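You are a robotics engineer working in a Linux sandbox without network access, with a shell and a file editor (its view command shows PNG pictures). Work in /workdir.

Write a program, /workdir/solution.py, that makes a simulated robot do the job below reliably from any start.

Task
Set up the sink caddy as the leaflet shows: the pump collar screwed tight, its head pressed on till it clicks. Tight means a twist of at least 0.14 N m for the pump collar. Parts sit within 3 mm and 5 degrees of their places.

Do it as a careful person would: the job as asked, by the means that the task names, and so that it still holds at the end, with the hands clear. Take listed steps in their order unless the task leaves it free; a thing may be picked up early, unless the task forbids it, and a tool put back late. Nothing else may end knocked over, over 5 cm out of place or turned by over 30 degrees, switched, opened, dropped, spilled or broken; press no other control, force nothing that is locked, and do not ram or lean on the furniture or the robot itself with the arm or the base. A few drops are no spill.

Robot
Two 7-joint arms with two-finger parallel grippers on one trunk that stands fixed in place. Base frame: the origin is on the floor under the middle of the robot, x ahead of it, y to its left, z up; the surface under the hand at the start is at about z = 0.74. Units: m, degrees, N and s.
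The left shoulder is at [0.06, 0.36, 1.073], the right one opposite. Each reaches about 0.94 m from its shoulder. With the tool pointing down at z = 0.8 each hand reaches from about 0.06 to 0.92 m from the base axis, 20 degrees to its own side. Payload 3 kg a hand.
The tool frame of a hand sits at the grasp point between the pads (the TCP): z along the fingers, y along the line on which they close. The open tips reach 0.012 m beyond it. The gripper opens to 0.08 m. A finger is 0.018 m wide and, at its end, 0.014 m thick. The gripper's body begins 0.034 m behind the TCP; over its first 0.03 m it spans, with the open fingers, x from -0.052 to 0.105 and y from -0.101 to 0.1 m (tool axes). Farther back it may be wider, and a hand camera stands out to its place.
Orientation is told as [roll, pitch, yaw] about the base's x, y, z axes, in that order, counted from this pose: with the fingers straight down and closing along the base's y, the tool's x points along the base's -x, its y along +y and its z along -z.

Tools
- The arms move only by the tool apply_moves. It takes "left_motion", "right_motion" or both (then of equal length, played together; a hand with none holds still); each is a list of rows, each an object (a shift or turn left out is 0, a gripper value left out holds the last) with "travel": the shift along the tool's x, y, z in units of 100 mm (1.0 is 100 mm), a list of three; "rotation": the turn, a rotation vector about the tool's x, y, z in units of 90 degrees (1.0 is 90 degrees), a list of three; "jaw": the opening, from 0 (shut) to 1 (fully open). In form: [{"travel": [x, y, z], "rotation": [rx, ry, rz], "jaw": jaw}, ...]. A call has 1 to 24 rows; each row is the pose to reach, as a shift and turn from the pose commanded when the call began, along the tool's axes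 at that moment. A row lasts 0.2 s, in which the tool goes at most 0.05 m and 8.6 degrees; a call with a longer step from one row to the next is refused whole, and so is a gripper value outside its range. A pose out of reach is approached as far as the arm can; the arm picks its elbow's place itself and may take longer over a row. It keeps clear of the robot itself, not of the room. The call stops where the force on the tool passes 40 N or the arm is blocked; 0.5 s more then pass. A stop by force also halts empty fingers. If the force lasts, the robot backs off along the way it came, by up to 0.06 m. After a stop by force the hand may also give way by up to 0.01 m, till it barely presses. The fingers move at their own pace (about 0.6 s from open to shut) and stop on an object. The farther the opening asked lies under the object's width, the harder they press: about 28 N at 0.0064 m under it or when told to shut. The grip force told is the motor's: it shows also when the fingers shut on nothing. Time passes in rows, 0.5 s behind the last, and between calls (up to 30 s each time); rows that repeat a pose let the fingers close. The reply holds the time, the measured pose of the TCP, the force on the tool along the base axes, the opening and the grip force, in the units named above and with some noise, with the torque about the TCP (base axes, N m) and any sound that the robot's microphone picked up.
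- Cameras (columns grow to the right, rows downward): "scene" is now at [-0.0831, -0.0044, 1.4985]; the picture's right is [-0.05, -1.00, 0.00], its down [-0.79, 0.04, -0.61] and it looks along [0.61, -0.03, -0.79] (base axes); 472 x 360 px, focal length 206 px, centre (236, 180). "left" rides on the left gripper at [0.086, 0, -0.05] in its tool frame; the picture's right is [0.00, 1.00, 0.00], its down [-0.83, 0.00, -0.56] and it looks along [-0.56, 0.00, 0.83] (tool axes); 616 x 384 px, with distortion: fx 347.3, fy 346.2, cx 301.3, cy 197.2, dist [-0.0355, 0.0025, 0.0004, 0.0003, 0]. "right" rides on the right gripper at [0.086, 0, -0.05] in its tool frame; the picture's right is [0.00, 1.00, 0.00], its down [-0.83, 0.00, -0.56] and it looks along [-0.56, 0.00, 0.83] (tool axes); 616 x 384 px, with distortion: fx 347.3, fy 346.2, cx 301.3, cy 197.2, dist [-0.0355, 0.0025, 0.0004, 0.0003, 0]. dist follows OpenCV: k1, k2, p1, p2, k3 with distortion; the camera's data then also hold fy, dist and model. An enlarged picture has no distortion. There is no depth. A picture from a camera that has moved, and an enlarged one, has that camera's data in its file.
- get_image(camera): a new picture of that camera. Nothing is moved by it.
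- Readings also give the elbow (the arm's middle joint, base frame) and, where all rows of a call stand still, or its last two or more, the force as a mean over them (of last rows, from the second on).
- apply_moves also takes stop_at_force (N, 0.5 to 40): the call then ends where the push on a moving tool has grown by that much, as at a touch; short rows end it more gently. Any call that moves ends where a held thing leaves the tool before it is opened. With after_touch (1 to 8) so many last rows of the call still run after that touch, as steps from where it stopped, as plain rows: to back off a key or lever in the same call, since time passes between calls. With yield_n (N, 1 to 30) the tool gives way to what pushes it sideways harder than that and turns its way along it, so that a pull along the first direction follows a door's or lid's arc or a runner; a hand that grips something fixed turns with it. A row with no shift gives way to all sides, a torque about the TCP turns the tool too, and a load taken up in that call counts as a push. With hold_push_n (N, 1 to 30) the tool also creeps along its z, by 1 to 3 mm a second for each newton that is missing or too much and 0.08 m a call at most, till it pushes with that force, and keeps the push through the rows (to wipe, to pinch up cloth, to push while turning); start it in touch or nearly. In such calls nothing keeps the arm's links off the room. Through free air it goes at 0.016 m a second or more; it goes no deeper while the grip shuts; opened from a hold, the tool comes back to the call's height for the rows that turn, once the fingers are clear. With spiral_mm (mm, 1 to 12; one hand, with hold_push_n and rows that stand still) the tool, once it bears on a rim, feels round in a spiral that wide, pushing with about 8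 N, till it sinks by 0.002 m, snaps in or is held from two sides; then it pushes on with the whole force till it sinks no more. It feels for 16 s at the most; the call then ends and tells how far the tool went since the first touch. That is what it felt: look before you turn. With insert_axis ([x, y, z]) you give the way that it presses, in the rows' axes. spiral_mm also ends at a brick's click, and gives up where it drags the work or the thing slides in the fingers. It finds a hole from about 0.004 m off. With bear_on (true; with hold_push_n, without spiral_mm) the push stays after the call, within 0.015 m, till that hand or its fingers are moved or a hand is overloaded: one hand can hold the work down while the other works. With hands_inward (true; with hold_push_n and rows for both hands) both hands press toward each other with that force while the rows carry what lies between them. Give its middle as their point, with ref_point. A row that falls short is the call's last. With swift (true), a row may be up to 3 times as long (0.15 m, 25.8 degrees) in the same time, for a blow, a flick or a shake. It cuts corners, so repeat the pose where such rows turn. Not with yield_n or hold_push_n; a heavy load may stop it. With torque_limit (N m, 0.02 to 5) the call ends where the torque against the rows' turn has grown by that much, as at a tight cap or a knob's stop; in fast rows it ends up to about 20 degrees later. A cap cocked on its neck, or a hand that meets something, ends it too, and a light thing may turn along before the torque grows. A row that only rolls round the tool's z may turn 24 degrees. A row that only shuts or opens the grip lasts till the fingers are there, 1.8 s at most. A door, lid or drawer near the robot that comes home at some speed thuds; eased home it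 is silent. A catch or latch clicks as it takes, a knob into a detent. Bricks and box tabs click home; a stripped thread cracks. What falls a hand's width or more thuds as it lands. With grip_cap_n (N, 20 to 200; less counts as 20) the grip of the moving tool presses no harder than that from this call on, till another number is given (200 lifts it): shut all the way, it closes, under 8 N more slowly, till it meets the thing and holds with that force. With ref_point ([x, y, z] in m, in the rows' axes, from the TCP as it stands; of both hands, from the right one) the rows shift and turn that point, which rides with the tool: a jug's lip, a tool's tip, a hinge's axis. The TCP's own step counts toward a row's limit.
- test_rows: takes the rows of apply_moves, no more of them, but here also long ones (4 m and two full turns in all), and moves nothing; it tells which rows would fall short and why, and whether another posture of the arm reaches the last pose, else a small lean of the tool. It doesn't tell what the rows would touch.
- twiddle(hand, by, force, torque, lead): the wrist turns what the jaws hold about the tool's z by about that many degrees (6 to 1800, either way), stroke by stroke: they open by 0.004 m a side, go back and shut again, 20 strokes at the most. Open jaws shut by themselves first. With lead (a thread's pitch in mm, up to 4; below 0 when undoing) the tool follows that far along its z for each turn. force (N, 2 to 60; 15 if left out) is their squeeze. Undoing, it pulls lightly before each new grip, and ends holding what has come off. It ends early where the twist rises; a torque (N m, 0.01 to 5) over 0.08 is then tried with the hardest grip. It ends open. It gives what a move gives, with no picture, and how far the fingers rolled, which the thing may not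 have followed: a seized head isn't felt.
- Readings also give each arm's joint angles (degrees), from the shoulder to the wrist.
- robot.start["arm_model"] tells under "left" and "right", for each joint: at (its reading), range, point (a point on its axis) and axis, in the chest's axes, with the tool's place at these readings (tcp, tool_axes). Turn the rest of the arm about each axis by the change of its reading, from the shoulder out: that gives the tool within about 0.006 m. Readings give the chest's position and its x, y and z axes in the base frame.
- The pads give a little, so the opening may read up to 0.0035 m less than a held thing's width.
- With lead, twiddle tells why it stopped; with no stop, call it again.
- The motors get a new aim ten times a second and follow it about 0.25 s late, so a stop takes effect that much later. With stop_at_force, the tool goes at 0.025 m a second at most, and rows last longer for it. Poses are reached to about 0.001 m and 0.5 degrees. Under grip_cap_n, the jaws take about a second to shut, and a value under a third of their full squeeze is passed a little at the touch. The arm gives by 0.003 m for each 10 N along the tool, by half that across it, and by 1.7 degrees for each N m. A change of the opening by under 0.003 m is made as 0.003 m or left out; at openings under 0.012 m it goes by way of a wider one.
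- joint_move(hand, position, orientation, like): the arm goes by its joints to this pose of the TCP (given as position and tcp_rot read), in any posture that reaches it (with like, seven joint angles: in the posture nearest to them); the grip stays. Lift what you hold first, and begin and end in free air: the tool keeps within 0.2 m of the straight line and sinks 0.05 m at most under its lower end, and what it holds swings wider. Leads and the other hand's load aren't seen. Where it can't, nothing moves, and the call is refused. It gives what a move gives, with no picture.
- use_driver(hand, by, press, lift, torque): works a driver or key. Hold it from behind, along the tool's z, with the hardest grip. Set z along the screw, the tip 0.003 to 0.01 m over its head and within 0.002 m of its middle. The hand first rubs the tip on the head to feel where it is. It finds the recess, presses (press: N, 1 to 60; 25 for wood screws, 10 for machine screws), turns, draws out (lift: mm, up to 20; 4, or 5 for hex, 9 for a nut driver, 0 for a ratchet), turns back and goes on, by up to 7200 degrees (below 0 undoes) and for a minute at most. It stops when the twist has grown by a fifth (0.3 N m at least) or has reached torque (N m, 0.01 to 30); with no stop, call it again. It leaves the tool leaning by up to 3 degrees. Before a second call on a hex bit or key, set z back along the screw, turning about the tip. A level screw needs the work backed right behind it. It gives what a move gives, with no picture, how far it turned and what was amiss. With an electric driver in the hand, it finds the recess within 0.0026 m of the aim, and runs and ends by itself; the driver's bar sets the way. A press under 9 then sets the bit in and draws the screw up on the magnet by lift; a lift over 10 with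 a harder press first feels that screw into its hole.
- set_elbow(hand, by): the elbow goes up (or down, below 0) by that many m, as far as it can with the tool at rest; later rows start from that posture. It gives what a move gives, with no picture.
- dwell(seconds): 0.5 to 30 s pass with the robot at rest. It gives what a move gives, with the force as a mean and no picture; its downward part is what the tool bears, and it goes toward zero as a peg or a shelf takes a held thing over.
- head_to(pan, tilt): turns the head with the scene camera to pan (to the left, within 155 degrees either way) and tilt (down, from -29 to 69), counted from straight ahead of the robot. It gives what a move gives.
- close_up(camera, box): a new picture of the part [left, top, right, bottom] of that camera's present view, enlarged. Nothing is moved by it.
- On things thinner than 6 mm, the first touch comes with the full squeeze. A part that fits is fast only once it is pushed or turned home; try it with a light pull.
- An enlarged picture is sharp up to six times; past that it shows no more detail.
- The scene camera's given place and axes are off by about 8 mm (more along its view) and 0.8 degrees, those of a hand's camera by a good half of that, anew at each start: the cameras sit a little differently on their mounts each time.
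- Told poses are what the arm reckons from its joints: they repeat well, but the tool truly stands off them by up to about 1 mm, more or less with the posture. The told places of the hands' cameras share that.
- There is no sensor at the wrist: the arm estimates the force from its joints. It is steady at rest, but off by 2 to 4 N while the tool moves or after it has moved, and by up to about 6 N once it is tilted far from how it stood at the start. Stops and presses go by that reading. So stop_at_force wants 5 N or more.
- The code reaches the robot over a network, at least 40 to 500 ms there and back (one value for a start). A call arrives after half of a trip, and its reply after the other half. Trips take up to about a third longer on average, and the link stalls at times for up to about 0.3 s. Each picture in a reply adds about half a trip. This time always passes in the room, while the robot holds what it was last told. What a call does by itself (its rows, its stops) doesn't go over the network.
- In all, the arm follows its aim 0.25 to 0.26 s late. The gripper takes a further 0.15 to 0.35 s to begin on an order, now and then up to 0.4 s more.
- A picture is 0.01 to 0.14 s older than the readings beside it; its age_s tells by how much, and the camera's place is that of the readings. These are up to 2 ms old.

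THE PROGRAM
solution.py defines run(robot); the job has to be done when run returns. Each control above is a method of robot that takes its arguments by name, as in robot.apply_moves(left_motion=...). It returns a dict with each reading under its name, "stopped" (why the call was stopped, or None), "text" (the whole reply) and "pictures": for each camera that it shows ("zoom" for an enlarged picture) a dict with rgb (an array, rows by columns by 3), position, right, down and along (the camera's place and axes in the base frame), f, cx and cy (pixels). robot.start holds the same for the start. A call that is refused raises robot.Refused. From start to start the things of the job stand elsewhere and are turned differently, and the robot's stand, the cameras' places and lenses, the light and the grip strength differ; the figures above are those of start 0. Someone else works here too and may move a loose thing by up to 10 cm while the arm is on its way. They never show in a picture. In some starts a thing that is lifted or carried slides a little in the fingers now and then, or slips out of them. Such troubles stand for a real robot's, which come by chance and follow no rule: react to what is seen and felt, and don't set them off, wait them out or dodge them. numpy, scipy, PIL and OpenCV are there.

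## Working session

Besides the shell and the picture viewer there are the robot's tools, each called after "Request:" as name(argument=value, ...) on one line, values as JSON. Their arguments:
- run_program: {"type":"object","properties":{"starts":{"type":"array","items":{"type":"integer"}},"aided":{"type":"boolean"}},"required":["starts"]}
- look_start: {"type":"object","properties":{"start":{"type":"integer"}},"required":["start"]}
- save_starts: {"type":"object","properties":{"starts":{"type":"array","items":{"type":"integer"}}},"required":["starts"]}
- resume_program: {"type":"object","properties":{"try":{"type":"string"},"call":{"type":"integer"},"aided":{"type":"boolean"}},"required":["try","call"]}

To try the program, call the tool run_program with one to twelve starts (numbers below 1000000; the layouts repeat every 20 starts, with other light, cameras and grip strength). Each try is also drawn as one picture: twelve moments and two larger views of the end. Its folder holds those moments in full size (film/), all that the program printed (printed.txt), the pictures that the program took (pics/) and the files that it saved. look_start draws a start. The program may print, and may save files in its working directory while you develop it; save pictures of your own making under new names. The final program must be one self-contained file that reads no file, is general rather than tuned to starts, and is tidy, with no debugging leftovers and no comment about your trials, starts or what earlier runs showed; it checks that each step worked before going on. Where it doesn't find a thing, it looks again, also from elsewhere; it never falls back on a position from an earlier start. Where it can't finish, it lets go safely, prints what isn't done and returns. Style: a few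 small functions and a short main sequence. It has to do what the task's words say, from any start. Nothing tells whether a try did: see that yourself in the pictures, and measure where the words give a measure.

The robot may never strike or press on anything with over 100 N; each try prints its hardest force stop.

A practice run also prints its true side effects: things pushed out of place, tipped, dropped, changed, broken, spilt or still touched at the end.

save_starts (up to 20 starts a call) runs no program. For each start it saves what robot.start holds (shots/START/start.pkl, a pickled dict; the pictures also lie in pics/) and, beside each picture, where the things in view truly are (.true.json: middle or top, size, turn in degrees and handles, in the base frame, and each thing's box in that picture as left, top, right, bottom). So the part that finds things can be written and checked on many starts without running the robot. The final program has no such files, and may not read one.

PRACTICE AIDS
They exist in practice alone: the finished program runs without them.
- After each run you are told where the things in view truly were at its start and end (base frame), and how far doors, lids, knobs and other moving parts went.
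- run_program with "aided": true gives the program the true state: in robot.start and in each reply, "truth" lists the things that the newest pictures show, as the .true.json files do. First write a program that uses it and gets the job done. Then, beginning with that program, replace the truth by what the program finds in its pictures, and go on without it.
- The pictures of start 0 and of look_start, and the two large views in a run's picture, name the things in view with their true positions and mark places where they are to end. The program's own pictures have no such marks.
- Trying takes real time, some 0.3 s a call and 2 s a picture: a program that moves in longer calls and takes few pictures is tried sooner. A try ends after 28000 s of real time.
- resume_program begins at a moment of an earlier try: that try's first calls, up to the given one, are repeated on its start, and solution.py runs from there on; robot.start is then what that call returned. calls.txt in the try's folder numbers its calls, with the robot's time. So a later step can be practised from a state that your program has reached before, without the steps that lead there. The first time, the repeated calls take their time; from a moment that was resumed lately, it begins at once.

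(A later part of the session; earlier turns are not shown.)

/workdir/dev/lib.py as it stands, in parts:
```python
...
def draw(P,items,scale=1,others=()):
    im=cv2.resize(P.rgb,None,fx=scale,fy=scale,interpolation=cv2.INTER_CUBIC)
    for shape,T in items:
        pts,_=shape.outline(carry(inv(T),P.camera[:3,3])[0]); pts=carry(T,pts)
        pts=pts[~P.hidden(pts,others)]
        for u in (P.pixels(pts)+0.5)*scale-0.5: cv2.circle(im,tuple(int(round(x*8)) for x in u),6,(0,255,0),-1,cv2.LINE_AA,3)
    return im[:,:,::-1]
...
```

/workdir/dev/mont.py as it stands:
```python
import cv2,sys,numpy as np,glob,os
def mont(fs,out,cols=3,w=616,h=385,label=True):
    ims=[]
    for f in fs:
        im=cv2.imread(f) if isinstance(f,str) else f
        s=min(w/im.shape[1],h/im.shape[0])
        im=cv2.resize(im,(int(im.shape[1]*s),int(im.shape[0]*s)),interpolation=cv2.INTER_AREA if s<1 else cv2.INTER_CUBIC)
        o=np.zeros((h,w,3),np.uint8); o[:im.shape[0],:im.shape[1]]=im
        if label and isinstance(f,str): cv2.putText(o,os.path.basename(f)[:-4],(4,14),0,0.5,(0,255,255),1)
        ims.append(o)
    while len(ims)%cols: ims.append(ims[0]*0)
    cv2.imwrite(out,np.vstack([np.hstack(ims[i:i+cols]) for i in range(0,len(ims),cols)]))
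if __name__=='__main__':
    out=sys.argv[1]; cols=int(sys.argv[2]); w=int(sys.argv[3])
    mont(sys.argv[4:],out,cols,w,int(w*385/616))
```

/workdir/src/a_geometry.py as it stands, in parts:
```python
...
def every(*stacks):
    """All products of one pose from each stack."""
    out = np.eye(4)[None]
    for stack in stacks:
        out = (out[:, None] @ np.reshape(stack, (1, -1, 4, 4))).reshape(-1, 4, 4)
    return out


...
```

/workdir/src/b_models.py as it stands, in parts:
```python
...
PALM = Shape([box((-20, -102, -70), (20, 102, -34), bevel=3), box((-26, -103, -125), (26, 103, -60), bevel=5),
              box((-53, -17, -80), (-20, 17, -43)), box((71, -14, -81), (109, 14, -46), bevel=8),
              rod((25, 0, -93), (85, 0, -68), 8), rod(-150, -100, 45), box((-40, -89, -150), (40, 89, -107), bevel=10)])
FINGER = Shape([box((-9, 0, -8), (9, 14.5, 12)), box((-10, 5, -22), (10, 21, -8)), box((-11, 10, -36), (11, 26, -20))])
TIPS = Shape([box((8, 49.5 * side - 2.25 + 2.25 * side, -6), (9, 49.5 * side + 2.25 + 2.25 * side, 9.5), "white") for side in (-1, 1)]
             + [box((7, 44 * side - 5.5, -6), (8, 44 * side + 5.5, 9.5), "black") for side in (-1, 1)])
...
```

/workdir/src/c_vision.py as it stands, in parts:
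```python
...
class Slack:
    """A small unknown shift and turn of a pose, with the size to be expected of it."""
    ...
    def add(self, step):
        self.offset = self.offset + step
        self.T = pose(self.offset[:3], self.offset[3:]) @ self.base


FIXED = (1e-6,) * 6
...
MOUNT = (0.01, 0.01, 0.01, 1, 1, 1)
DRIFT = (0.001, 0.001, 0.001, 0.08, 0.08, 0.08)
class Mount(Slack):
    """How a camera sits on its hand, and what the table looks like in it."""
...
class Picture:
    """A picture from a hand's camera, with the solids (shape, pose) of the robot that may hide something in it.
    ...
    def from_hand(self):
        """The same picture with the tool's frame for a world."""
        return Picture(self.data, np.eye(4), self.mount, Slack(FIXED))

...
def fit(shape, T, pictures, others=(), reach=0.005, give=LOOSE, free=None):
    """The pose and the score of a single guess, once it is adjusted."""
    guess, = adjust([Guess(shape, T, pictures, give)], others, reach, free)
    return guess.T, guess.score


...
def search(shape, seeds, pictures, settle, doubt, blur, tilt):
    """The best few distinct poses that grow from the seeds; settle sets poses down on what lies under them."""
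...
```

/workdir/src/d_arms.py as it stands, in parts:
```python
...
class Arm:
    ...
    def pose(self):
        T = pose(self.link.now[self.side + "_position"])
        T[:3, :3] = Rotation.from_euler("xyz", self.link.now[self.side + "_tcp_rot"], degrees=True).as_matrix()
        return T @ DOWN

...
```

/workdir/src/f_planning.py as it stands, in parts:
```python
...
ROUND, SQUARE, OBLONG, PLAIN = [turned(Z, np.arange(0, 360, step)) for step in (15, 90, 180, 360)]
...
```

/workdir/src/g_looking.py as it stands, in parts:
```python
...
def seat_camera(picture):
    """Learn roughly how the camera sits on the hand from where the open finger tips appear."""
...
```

```bash
cd /workdir && cat dev/lib.py dev/t70.py dev/t73.py dev/hooks.py dev/drops.py dev/drop_all.py dev/lg.sh dev/p.sh; cat dev/t40.py
```

```text
import sys,glob,os,pickle,time
for _f in sorted(glob.glob(os.environ.get('SRC','/workdir/src')+'/[a-y]_*.py')): exec(compile(open(_f).read(),_f,'exec'))
from util import loaddata, save, truth
from mont import mont
np.set_printoptions(precision=4,suppress=True,linewidth=160)
def rundir(i): return sorted(glob.glob(f'/workdir/runs/009_start{i}')+glob.glob(f'/workdir/runs/010_start{i}'))[0]
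CAMERA = frame((0.0863, 0, -0.051), (-0.5616, 0, 0.8274), (-0.8274, 0, -0.5616))
def dataset(d):
    d=rundir(d) if isinstance(d,int) else d; D=loaddata(d if d.startswith('/') else '/workdir/runs/'+d); arms={k:Mount(MOUNT,CAMERA) for k in('left','right')}; out=[]
    for p in D['pics']:
        if p['cam']=='scene': continue
        tool=p['tool'] if 'tool' in p else out[-1].tool
        sc=[(FINGER,tool@pose(Y*0.04)),(FINGER,tool@turned(Z,180)@pose(Y*0.04))]
        P=Picture(p,tool,arms[p['cam']],out[-1].drift if out and p['tag']!='wide' else Slack(DRIFT),sc); P.tag=p['tag']; P.cam=p['cam']; P.rgb=p['rgb']; out.append(P)
    return out,D['truth'],arms
def tpose(t,z=None):
    c=list(t['centre']); c[2]=t['foot_top_z'][0] if z is None else z
    return pose(c,(0,0,t['yaw']))
def draw(P,items,scale=1,others=()):
    im=cv2.resize(P.rgb,None,fx=scale,fy=scale,interpolation=cv2.INTER_CUBIC)
    for shape,T in items:
        pts,_=shape.outline(carry(inv(T),P.camera[:3,3])[0]); pts=carry(T,pts)
        pts=pts[~P.hidden(pts,others)]
        for u in (P.pixels(pts)+0.5)*scale-0.5: cv2.circle(im,tuple(int(round(x*8)) for x in u),6,(0,255,0),-1,cv2.LINE_AA,3)
    return im[:,:,::-1]
def plane(P,T,x0,x1,y0,y1,res,grid=10):
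    """picture resampled on the xy plane of T, mm units, y up"""
    xs,ys=np.meshgrid(np.arange(x0,x1,res),np.arange(y1,y0,-res))
    im=sample(P.rgb,P.pixels(carry(T,np.stack([xs,ys,0*xs],-1).reshape(-1,3)/1000).reshape(xs.shape+(3,)))).copy()
    o=im.copy()
    for x in np.arange(np.ceil(x0/grid)*grid,x1,grid):
        u=int(round((x-x0)/res)); cv2.line(o,(u,0),(u,9999),(0,255,255),1); cv2.putText(im,'%g'%x,(u+1,10),0,0.35,(0,255,0),1); cv2.putText(o,'%g'%x,(u+1,10),0,0.35,(0,255,0),1)
    for y in np.arange(np.ceil(y0/grid)*grid,y1,grid):
        v=int(round((y1-y)/res)); cv2.line(o,(0,v),(9999,v),(0,255,255),1); cv2.putText(im,'%g'%y,(1,v-1),0,0.35,(0,255,0),1); cv2.putText(o,'%g'%y,(1,v-1),0,0.35,(0,255,0),1)
    return cv2.addWeighted(im,0.7,o,0.3,0)[:,:,::-1]
LONG=dict(caddy='sink caddy',rail='cloth rail',grid='drip grid',scourer='pink scourer',cup='brush cup',brush='palm brush',bottle='amber bottle',collar='pump collar',head='pump head',board='caddy parts board',leaflet='caddy leaflet')
def calibrated(d):
    Ps,tr,arms=dataset(d); S=[P for P in Ps if P.tag=='sink caddy']
    T,s=fit(SHAPES['caddy'],tpose(tr['sink caddy']),S,reach=0.012,give=LEVEL,free=list(arms.values())+[P.drift for P in S])
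    return Ps,tr,T
def pics(Ps,n): return [P for P in Ps if P.tag==LONG[n]]
def facing(P,c,axis):
    """plane through c that holds axis (as x) and faces the camera"""
    v=P.camera[:3,3]-c; axis=unit(np.array(axis,float)); n=unit(v-axis*(v@axis)); return frame(c,n,np.cross(n,axis))
def cached(i):
    f=f'/workdir/dev/cache/cal{i}.pkl'
    Ps,tr,arms=dataset(i)
    if not os.path.exists(f):
        Ps,tr,T=calibrated(i); os.makedirs('/workdir/dev/cache',exist_ok=True)
        pickle.dump(([P.mount.offset for P in Ps],T),open(f,'wb')); Ps,tr,arms=dataset(i)
    off,T=pickle.load(open(f,'rb'))
    for P,o in zip(Ps,off): P.mount.add(o-P.mount.offset)
    return Ps,tr,T
def set_table(Ps):
    for P in Ps[:2]: note_table_colour(P)
def old_set_table(Ps):
    for P in Ps:
        if P.tag=='wide' and not hasattr(P.mount,'table_colour'):
            P.mount.table_colour=np.zeros(3,np.float32)
            g=np.stack(np.meshgrid(np.arange(0.42,0.8,0.01),np.arange(-0.6,0.5,0.01),[0.74]),-1).reshape(-1,3); g=g[~P.hidden(g)]
            c=sample(P.colours(1),P.pixels(g)[None])[0]
            w=np.abs(c[:,:2]-(0.19,0.36)).max(1)<0.12; c=c[w]; c=c[c[:,2]>np.median(c[:,2])-0.1]
            P.mount.table_colour=np.median(c,0)-np.float32((0,0,0.04))
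SYM=dict(bottle=turned(Z,np.arange(0,360,90.)),grid=turned(Z,np.array([0,180.])),rail=turned(Z,np.array([0,180.])),scourer=np.array([np.eye(4),pose((0,0,0.09),(180,0,0))]))
def err(n,A,B):
    m=pose(SHAPES[n].middle)
    if n in('cup','brush','collar'): return gap(A@m,B@m)[0]*1000,np.degrees(np.arccos(np.clip(A[:3,2]@B[:3,2],-1,1)))
    d,a=gap(A@SYM.get(n,np.eye(4)[None])@m,B@m); return d[a.argmin()]*1000,a.min()
def plan_view(w,extra=(),f='m.png',res=0.001,ret=False):
    im=np.full((int(0.8/res),int(1.1/res),3),255,np.uint8); items=[(n,carry(T,SHAPES[n].surface(0.003))) for n,T in w.poses.items() if n in SOUGHT]
    pts=np.vstack([p for n,p in items]); pts=pts[pts[:,2].argsort()]
    col=cv2.applyColorMap(np.clip((pts[:,2]-0.74)/0.16*255,0,255).astype(np.uint8),cv2.COLORMAP_JET)[:,0]
    for p,c in zip(pts,col): cv2.circle(im,(int((0.65-p[1])/res),int((1.0-p[0])/res)),2,c.tolist(),-1)
    for P in extra:
        for p in P: cv2.circle(im,(int((0.65-p[1])/res),int((1.0-p[0])/res)),1,(0,0,0),-1)
    cv2.line(im,(int((0.65-w.wall)/res),0),(int((0.65-w.wall)/res),9999),(0,0,0))
    if ret: return im
    cv2.imwrite(f,im)
def rundata(d):
    """pictures of an online run with the poses believed at the time"""
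    D=pickle.load(open(f'/workdir/runs/{d}/data.pkl','rb')); M={k:Mount(MOUNT,D['mounts'][k][2]) for k in('left','right')}; out=[]; dr={}
    for k in M: M[k].add(D['mounts'][k][0]); M[k].table_colour=D['mounts'][k][1]
    for i,p in enumerate(D['pics']):
        p=dict(p,rgb=cv2.imdecode(p['rgb'],1)); me=p['cam']=='right'; sc=[]
        for k,(T,w,load) in enumerate(p['tools']):
            sc+=[(FINGER,F) for F in every(T,OBLONG,pose(Y*w/2))]+[(PALM,T)]*(k!=me)
        zoom='dist' not in p
        P=Picture(p,p['tools'][me][0],M[p['cam']],out[-1].drift if zoom else Slack(DRIFT),sc); P.no=i; P.zoom=zoom; P.rgb=p['rgb']; P.cam=p['cam']; P.tool,P.width,P.load=p['tools'][me]; P.poses=p['poses']; P.tools=p['tools']; P.done=p['done']; P.data=p
        out.append(P)
    return out,D,M
class Start:
    class Refused(Exception): pass
    def __init__(s,D):
        s.start=dict(pickle.load(open('/workdir/shots/0/start.pkl','rb')))
        s.start['arm_model']=D['start']['arm_model'] if 'start' in D else s.start['arm_model']
def runworld(d):
    Ps,D,M=rundata(d); w=World(Start(D)); w.wall,w.front=D['wall'],D['front']
    for a in w.arms: a.mount=M[a.side]
    for a,p in zip(w.arms,[(0.3,0.38,1.18),(0.3,-0.5,1.15)]): w.link.now[a.side+'_joint angles']=w.postures(a,pose(p)@DOWN)[0][0]
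    return w,Ps,D
# lost-rail searches on saved surveys
from t40 import *
import re
def surveys(run):
    L=open(f'/workdir/runs/{run}/log.txt').read().splitlines(); out=[]; on=False
    for i,l in enumerate(L):
        if "STOCK ['rail']" in l: on=True; first=None
        if on and first is None and 'find rail' in l:
            m=re.search(r'fit rail (\d+)-(\d+)',L[i-1]); first=(int(m[1]),int(m[2])); out.append(first)
        if 'STOCK done' in l: on=False
    return out
if __name__=='__main__':
  for s in eval(sys.argv[1]):
    run='026_start%d'%s; w,Ps,D=runworld(run)
    for a,b in surveys(run)[:2]:
        S=Ps[a:b+1]; w.poses=dict(S[0].poses); ghost=w.poses.pop('rail',None)
        for n in UNSEEN: w.poses[n]=np.eye(4)
        w.link.traces['rail']=middle_of('rail',ghost); res=[]; t=time.time()
        for rep in range(int(sys.argv[2])):
            U,sc=find(w,'rail',S,likely_poses(w,'rail')+[ghost]); res.append('%.2f %s %3.0f'%(sc,np.round(1000*middle_of('rail',U)).astype(int),lean(U)))
        print(s,a,b,' | '.join(res),'%.0fs'%((time.time()-t)/len(res)),flush=True)
from t40 import *
def fresh(run):
    w,Ps,D=runworld(run); w.poses={'mast':np.eye(4)}; w.wall,w.front=0.54,0.25
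    for a in w.arms: a.mount.add(-a.mount.offset); a.mount.table_colour=np.zeros(3,np.float32)
    for P in Ps[:2]: seat_camera(P)
    return w,Ps,D
if __name__=='__main__':
    w,Ps,D=fresh('027_start10'); print([np.round(a.mount.offset*[1000,1000,1000,1,1,1],2) for a in w.arms], D['mounts']['left'][0],D['mounts']['right'][0])
    T,s=find(w,'caddy',Ps[:2]); print(T[:3,3],s); U=D['poses']['caddy']
    for k in range(2): cv2.imwrite('/tmp/i%02d.jpg'%k,draw(Ps[k],[(SHAPES['caddy'],T)],1))
    for k in range(2): cv2.imwrite('/tmp/i%02d.jpg'%(k+2),draw(Ps[k],[(SHAPES['caddy'],U)],1))
    for b in (0.008,0.004,0.002): print(likeness(SHAPES['caddy'],np.array([T,U]),Ps[:2],b),likeness(SHAPES['caddy'],np.array([T,U]),Ps[2:8],b))
    T2,s=find(w,'caddy',Ps[2:8],[T]); print(T2[:3,3],s,U[:3,3])


# ---- dev hooks
import pickle as _pk, time as _tm, traceback as _tb, os as _os
_log = open("log.txt", "w"); _W = [None]; _n = [0]; _pics = []; _calls = [0]; _truth = {}
def note(*a):
    t = _W[0].link.now.get("t", 0) if _W[0] else 0
    print("%6.1f #%d" % (t, _calls[0]), *[np.round(x, 4).tolist() if isinstance(x, (np.ndarray, float, np.floating)) else x for x in a], file=_log, flush=True)
_World_init = World.__init__
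def _wi(self, robot):
    _World_init(self, robot); _W[0] = self
World.__init__ = _wi
_call = Link.call
def _c(self, name, **a):
    _calls[0] += 1
    if not _truth: _truth.update({t["name"]: t for t in self.now.get("truth", [])})
    try: r = _call(self, name, **a)
    except Trouble as e: _calls[0] -= 1; note("REFUSED", name, np.array(a.get("position", 0.)), np.round(a.get("like", 0))); raise
    if name not in ("get_image", "close_up", "dwell"):
        side = a.get("hand") or ("left" if "left_motion" in a else "right")
        opts = {k: v for k, v in a.items() if k not in ("left_motion", "right_motion", "position", "orientation", "like", "hand", "insert_axis")}
        extra = {k: v for k, v in r.items() if not k.startswith(("left", "right", "chest", "head", "stop")) and k not in ("text", "pictures", "t", "truth", "stopped") or "went since" in k}
        rows = a.get(side + "_motion", [])
        note("   ", name[:5], side[0], len(rows), "jaw" if rows and "jaw" in rows[-1] else "", opts or "", "p", np.array(r[side + "_position"]), "F", np.round(r[side + "_force"], 1), "w", r[side + "_gripper_width"], r[side + "_finger_force"], (r["stopped"] or "").split(":", 1)[-1].split(";")[0][:60], extra or "")
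    for t in r.get("truth", []): _truth.setdefault(t["name"], t)
    return r
Link.call = _c
_move = Arm.move
def _mv(self, goal, *a, **k):
    r = _move(self, goal, *a, **k)
    if not r and gap(self.pose, goal)[0] > 0.0012: note("         off", np.round(1000 * (self.pose[:3, 3] - goal[:3, 3]), 1), np.round(turn_of(self.pose @ inv(goal)), 1))
    return r
Arm.move = _mv
_Pinit = Picture.__init__
def _pi(self, data, tool, mount, drift, *a):
    _Pinit(self, data, tool, mount, drift, *a); self.rgb = data["rgb"]; self.no = len(_pics)
    w = _W[0]
    if (tool == np.eye(4)).all(): self.no = -1; return
    _pics.append(dict({k: v for k, v in data.items() if k != "rgb"}, rgb=cv2.imencode(".jpg", data["rgb"], [1, 95])[1], cam=[x.side for x in w.arms if x.mount is mount][0], call=_calls[0],
                      tools=[(x.pose, x.width, x.load and tuple(x.load)) for x in w.arms], joints=[x.joints for x in w.arms], poses=dict(w.poses), done=list(w.placed), drift=id(drift)))
Picture.__init__ = _pi
_adjust = adjust
def adjust(guesses, others=(), *a, **k):
    T0 = [g.T for g in guesses]; _adjust(guesses, others, *a, **k); ims = {}
    for g, T in zip(guesses, T0):
        name = ([n for n in SHAPES if SHAPES[n] is g.shape] + ["tips" if g.shape is TIPS else "scourer"])[0]; m = pose(g.shape.middle); T1 = g.T
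        note("  fit", name, "%d-%d" % (g.pictures[0].no, g.pictures[-1].no), "%.2f" % g.score, "d", np.round(1000 * ((T1 @ m)[:3, 3] - (T @ m)[:3, 3]), 1), np.round(turn_of(T1 @ inv(T)), 1), "at", (T1 @ m)[:3, 3], "lean %.1f" % lean(T1))
        if len(g.pictures) < 10 and name != "tips" and _n[0]:
            for P in g.pictures:
                im = ims.setdefault(P.no, [P.rgb[:, :, ::-1].copy(), ""]); im[1] += " %s %.2f" % (name, g.score); pts = carry(T1, g.shape.outline(carry(inv(T1), P.camera[:3, 3])[0])[0])
                pts = pts[~P.hidden(pts, list(others) + [(h.shape, h.T) for h in guesses if h is not g])] if len(pts) else pts
                for u in P.pixels(pts): cv2.circle(im[0], tuple(int(round(x * 8)) for x in u), 6, (0, 255, 0) if g is guesses[-1] else (255, 255, 0), -1, cv2.LINE_AA, 3)
    for no, (im, txt) in ims.items():
        cv2.putText(im, txt, (4, 376), 0, 0.55, (0, 255, 255), 1); cv2.imwrite("o%03d.jpg" % no, im, [1, 85])
    return guesses
_first = first_look
def first_look(world):
    r = _first(world); note("first", [np.round(a.mount.offset * [1000, 1000, 1000, 1, 1, 1], 2).tolist() for a in world.arms], world.wall, world.front); return r
_stock = take_stock
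def take_stock(world):
    note("STOCK", sorted(world.unsure)); _stock(world); note("STOCK done")
_sure = make_sure
def make_sure(world, name, *a):
    _n[0] = 1; note("SURE", name); _sure(world, name, *a)
_home = is_home
def is_home(world, name, T, leeway=1.0, fastened=False):
    r = _home(world, name, T, leeway, fastened); g = nearest(name, T, place_of(world, name, fastened)); m = pose(SHAPES[name].middle); d = inv(g @ m) @ T @ m
    note("home" if leeway == 1.5 else "HOME", name, r, np.round(1000 * d[:3, 3], 1), np.round(turn_of(d), 1)); return r
_lower = lower
def lower(arm, tool):
    r = _lower(arm, tool); note("short", arm.load.name, round(1000 * r, 1)); return r
_find = find
def find(world, name, *a, **k):
    T, s = _find(world, name, *a, **k); note("  find", name, "%.2f" % s, carry(T, SHAPES[name].middle)[0], "lean %.0f" % lean(T)); return T, s
_plan = plan
def plan(world, name, *a, **k):
    t = _tm.process_time(); p = _plan(world, name, *a, **k)
    note("PLAN", p.name, p.arm.side, "w %.0f tilt %.0f/%.0f" % (p.width * 1000, 180 - lean(p.take.tool), 180 - lean(p.take.tool if p.put.tool is None else p.put.tool)), p.kind, "" if p.kind == "insert" else p.put.T[:2, 3], "%.0fs" % (_tm.process_time() - t)); return p
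_Tinit = Trouble.__init__
def _ti(self, *a): Exception.__init__(self, *a); isinstance(self, Refusal) or note("noway" if isinstance(self, NoWay) else "TROUBLE", *a)
Trouble.__init__ = _ti
def _traced(f):
    def g(*a, **k):
        try: return f(*a, **k)
        except Trouble: raise
        except Exception: _log.write(_tb.format_exc()); raise
    return g
advance, get_bearings, review, set_down = map(_traced, (advance, get_bearings, review, set_down))
_run = run
def run(robot):
    try: _run(robot)
    except Exception: _log.write(_tb.format_exc()); print(_tb.format_exc().splitlines()[-1])
    w = _W[0]; note("END", w.placed, w.fastened, "cpu %.0f" % _tm.process_time(), "MB", __import__("resource").getrusage(0).ru_maxrss // 1024)
    _pk.dump(dict(pics=_pics, mounts={a.side: (a.mount.offset, a.mount.table_colour, a.mount.base) for a in w.arms}, poses=w.poses, wall=w.wall, front=w.front, done=w.placed, truth=_truth, start={k: v for k, v in robot.start.items() if k != "pictures"}), open("data.pkl", "wb"))


# ---- dev: forced drops
_G = [None]; _todo = {}
def _drop(world, arm, how):
    g = _G[0]; note("DROP", arm.load.name, how)
    if how == "askew":
        arm.move(pose(g.uniform(-0.008, 0.008, 3) * (X + Y)) @ arm.aim @ pose(turn=g.uniform(-7, 7, 3)), stop_at_force=10)
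    if how == "midway":
        with suppress(NoWay):
            world.go(arm, pose(np.outer(g.uniform(0.25, 0.6, 6), (world.poses["caddy"][:3, 3] - arm.pose[:3, 3]) * (X + Y)) + 0.02 * Z) @ arm.pose, margin=0.01)
    w = arm.load.width
    world.link.call("apply_moves", **{arm.side + "_motion": [dict(jaw=min(1.0, (w + 0.006) / 0.08))]})
    world.link.call("dwell", seconds=1)
    arm.grip(w * SQUASH * (arm.load.name == "scourer"))
_take = take
def take(world, job):
    _take(world, job)
    q = _todo.get(job.name)
    if q and q[0] != "over" and "hand" not in world.poses:
        how = q.pop(0)
        if how != "no": _drop(world, job.arm, how)
_line_up = line_up
def line_up(world, arm, height, views):
    q = _todo.get(arm.load.name)
    if q and q[0] == "over": _drop(world, arm, q.pop(0))
    return _line_up(world, arm, height, views)
_run2 = run
def run(robot):
    g = _G[0] = np.random.default_rng(int(abs(robot.start["left_position"][0] * 1e4) + abs(robot.start["right_position"][1] * 1e6)) + SALT)
    _todo.update(schedule(g)); note("SCHEDULE", _todo)
    _run2(robot)
SALT = 2
def schedule(g):
    names = list(g.permutation(list(PARTS)[:-1])[:3]) + ["rail"] * (g.random() < 0.3)
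    return {str(n): [str(g.choice(["lift", "askew", "midway", "over"], p=[0.25, 0.45, 0.2, 0.1]))] for n in names}
#!/bin/sh
grep -E "PLAN|short|HOME|home|TROUBLE|noway|heard|twidd|END|STOCK \[|Error|limit at" /workdir/runs/$1/log.txt | cut -c1-${2:-150} | sed -e 's/, /,/g' -e "s/{'by.*} p/p/"
#!/bin/sh
awk -v a=$2 -v b=$3 '{n=substr($2,2)+0; if(n>=a&&n<=b)print}' /workdir/runs/$1/log.txt | grep -E "${4:-.}" | sed -e 's/, /,/g' -e 's/  */ /g' -e 's/^ *[0-9.]* //' | cut -c1-${5:-135}
from lib import *
def state(d,call):
    w,Ps,D=runworld(d); P=[P for P in Ps if P.data['call']<=call][-1]
    w.poses=dict(P.poses); w.placed=list(P.done)
    for a,q,(T,wd,load) in zip(w.arms,P.data['joints'],P.tools):
        n=w.link.now; n[a.side+'_joint angles']=q; n[a.side+'_position']=T[:3,3]; n[a.side+'_gripper_width']=wd
        n[a.side+'_tcp_rot']=Rotation.from_matrix((T@DOWN)[:3,:3]).as_euler('xyz',degrees=True); a.load=load and Load(*load); a.aim=T
    return w
if __name__=='__main__':
    w=state('018_start2',390); print(w.arms[1].joints)
    qb=w.arms[1].joints
    w=state('018_start2',377); a=w.arms[1]; print(a.joints, a.load.name)
    print(a.tool_at(np.linspace(a.joints,qb,7))[:,:3,3], w.room_for(a,np.linspace(a.joints,qb,7)))
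    for k in range(3):
        r=w.route(a,qb); print(r.round(), a.tool_at(r)[:,:3,3].round(2).tolist())
```

```bash
cd /workdir/dev && export OPENBLAS_NUM_THREADS=1 && cat > t74.py <<'E'
# seat_camera regression
from t40 import *
import re
def final_offsets(run):
    L=[l for l in open(f'/workdir/runs/{run}/log.txt') if ' first [' in l]
    return np.array(eval(re.search(r'first (\[\[.*?\]\])',L[-1])[1]))
runs=sorted(os.path.basename(os.path.dirname(f)) for f in glob.glob('/workdir/runs/0[12]*/data.pkl') if os.path.exists(os.path.dirname(f)+'/log.txt') and os.path.basename(os.path.dirname(f))>='019')
def first_two(run):
    f=f'/workdir/dev/cache/two_{run}.pkl'
    if not os.path.exists(f):
        D=pickle.load(open(f'/workdir/runs/{run}/data.pkl','rb')); pickle.dump(dict(D,pics=D['pics'][:16]),open(f,'wb'))
    D=pickle.load(open(f,'rb')); M={k:Mount(MOUNT,D['mounts'][k][2]) for k in('left','right')}; out=[]
    for i,p in enumerate(D['pics']):
        p=dict(p,rgb=cv2.imdecode(p['rgb'],1)); me=p['cam']=='right'; sc=[]
        for k,(T,w,load) in enumerate(p['tools']): sc+=[(FINGER,F) for F in every(T,OBLONG,pose(Y*w/2))]+[(PALM,T)]*(k!=me)
        P=Picture(p,p['tools'][me][0],M[p['cam']],Slack(DRIFT),sc); P.rgb=p['rgb']; P.cam=p['cam']; out.append(P)
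    return out,D,M
if __name__=='__main__':
  for run in runs:
    try: Ps,D,M=first_two(run)
    except Exception as e: print(run,'skip',repr(e)); continue
    s=run
    for P in Ps[:2]:
        seat_camera(P); o=P.mount.offset[:3]*1000; t=D['mounts'][P.cam][0][:3]*1000
        sc=fit(TIPS,np.eye(4),[P.from_hand()],(),0.001,FIXED,[Slack(FIXED)])[1]
        s+='  %s true %s err %4.1f sc %.2f'%(P.cam[0],np.round(t).astype(int),norm(o-t),sc)+' ***'*int(norm(o-t)>5)
    print(s,flush=True)
E
time python3 t74.py
```

```text
022_start0  r true [-1  3  6] err  5.0 sc 0.52  l true [-1  2  1] err  0.1 sc 0.50
022_start1  r true [ 6  1 -5] err  0.1 sc 0.60  l true [1 0 2] err  0.1 sc 0.54
022_start3  r true [ 3  0 -6] err  0.2 sc 0.59  l true [ 2 -4  4] err  0.1 sc 0.57
022_start4  r true [ 0 -4 -3] err  0.2 sc 0.59  l true [ 2  3 -2] err  0.1 sc 0.56
022_start5  r true [11 -2 -5] err  0.2 sc 0.63  l true [-1  2 -4] err  0.3 sc 0.52
022_start7  r true [-2 -1 -2] err  2.0 sc 0.51  l true [-2 -5  0] err  5.2 sc 0.48 ***
022_start8  r true [ 2 -2  2] err  0.1 sc 0.58  l true [ 5  0 -8] err  0.3 sc 0.52
022_start9  r true [ 1  0 -5] err  0.1 sc 0.58  l true [ 0  2 -1] err  0.1 sc 0.55
025_start41  r true [-3 -8 11] err  0.6 sc 0.59  l true [ 6  1 -9] err  1.2 sc 0.52
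025_start47  r true [-6  2  7] err  4.6 sc 0.49  l true [ 6 -4 -3] err  3.4 sc 0.45
025_start48  r true [-2  0 -2] err  0.1 sc 0.50  l true [3 1 0] err  0.2 sc 0.50
025_start49  r true [ 0 -1 -3] err  0.2 sc 0.60  l true [ 0  3 -2] err  0.1 sc 0.50
025_start50  r true [ 1  2 -1] err 11.7 sc 0.45 ***  l true [ 0 -3 -2] err  0.1 sc 0.55
025_start53  r true [ 1 -1  4] err  0.2 sc 0.62  l true [-4 -4  4] err  0.3 sc 0.50
025_start54  r true [-3 -2  0] err  2.3 sc 0.50  l true [ 4  3 -1] err  0.1 sc 0.51
025_start55  r true [ 0 -2  4] err  0.2 sc 0.56  l true [-13  -1  11] err  1.4 sc 0.41
025_start56  r true [ 3  1 -2] err  0.3 sc 0.49  l true [-1 -2 -3] err  0.2 sc 0.52
025_start57  r true [-7  4  9] err  0.1 sc 0.59  l true [ 4 -4 -4] err  0.8 sc 0.54
025_start58  r true [0 4 0] err  0.3 sc 0.56  l true [ 5  3 -3] err  1.7 sc 0.53
025_start59  r true [ 3 -5  0] err  0.4 sc 0.61  l true [-6  3  9] err  0.1 sc 0.56
026_start0  r true [-1  3  6] err  4.8 sc 0.52  l true [-1  2  1] err  0.0 sc 0.51
026_start1  r true [ 6  1 -5] err  0.1 sc 0.61  l true [1 0 2] err  0.2 sc 0.54
026_start10  r true [-3 -3  3] err 21.3 sc 0.52 ***  l true [-2 -3  4] err  0.2 sc 0.54
026_start11  r true [  5  -4 -11] err  0.5 sc 0.58  l true [-7  1  8] err  0.3 sc 0.53
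026_start2  r true [-1  3 -1] err  0.1 sc 0.57  l true [ 2  0 -4] err  0.1 sc 0.56
026_start3  r true [ 3  0 -6] err  0.3 sc 0.59  l true [ 2 -4  4] err  0.1 sc 0.58
026_start4  r true [ 0 -4 -3] err  0.2 sc 0.59  l true [ 2  3 -2] err  0.2 sc 0.56
026_start5  r true [11 -2 -5] err  0.4 sc 0.62  l true [-1  2 -4] err  0.1 sc 0.51
026_start6  r true [5 1 0] err  0.2 sc 0.57  l true [-6  3 -2] err  0.3 sc 0.49
026_start7  r true [-1 -1 -2] err  2.1 sc 0.51  l true [-2 -5  0] err  0.4 sc 0.50
026_start8  r true [ 2 -2  2] err  0.1 sc 0.57  l true [ 5  0 -8] err  0.3 sc 0.51
026_start9  r true [ 1  0 -5] err  0.0 sc 0.58  l true [ 0  2 -1] err  0.1 sc 0.54
027_start10  r true [-3 -3  3] err 21.9 sc 0.50 ***  l true [-2 -3  4] err  0.2 sc 0.53
027_start12  r true [-3 -1  4] err  0.1 sc 0.57  l true [-6 -1  8] err  0.2 sc 0.54
027_start13  r true [-4  1  5] err  0.0 sc 0.57  l true [-3 -3  4] err  0.3 sc 0.56
027_start14  r true [ 4 -2 -7] err  0.2 sc 0.54  l true [-2  3  5] err  2.2 sc 0.46
027_start15  r true [ 4 -4 -4] err  0.3 sc 0.59  l true [-2  3  5] err  0.1 sc 0.55
027_start16  r true [  2  -2 -10] err  0.3 sc 0.54  l true [ 3 -1 -2] err  0.3 sc 0.54
027_start17  r true [-2 -1 -2] err  0.3 sc 0.58  l true [ 1  3 -7] err  0.1 sc 0.55
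027_start18  r true [ 6  6 -7] err  0.6 sc 0.59  l true [-5 -1  1] err  0.1 sc 0.50
027_start19  r true [-5  2  9] err  0.7 sc 0.57  l true [-1 -3  0] err  0.5 sc 0.54
027_start3  r true [ 3  0 -6] err  0.2 sc 0.58  l true [ 2 -4  4] err  0.1 sc 0.58
027_start4  r true [ 0 -3 -3] err  0.2 sc 0.58  l true [ 2  3 -2] err  0.1 sc 0.56
027_start7  r true [-1 -1 -2] err  2.1 sc 0.51  l true [-2 -5  0] err  0.5 sc 0.51
real	0m30.940s
user	0m28.135s
sys	0m3.155s
```

```bash
cd /workdir/dev && export OPENBLAS_NUM_THREADS=1 && cat > t75.py <<'E'
from t74 import *
k=0
for run in ('027_start10','025_start50','026_start0'):
    Ps,D,M=first_two(run); P=Ps[0]; seat_camera(P)
    H=P.from_hand(); H.rgb=P.rgb; cv2.imwrite('/tmp/i%02d.jpg'%k,draw(H,[(TIPS,np.eye(4))],2)[400:]); k+=1
    P.mount.add(D['mounts']['right'][0]-P.mount.offset); cv2.imwrite('/tmp/i%02d.jpg'%k,draw(H,[(TIPS,np.eye(4))],2)[400:]); k+=1
E
python3 t75.py; cd ..; python3 dev/mont.py m.png 2 800 /tmp/i0[0-5].jpg
```

```text
(no output)
```

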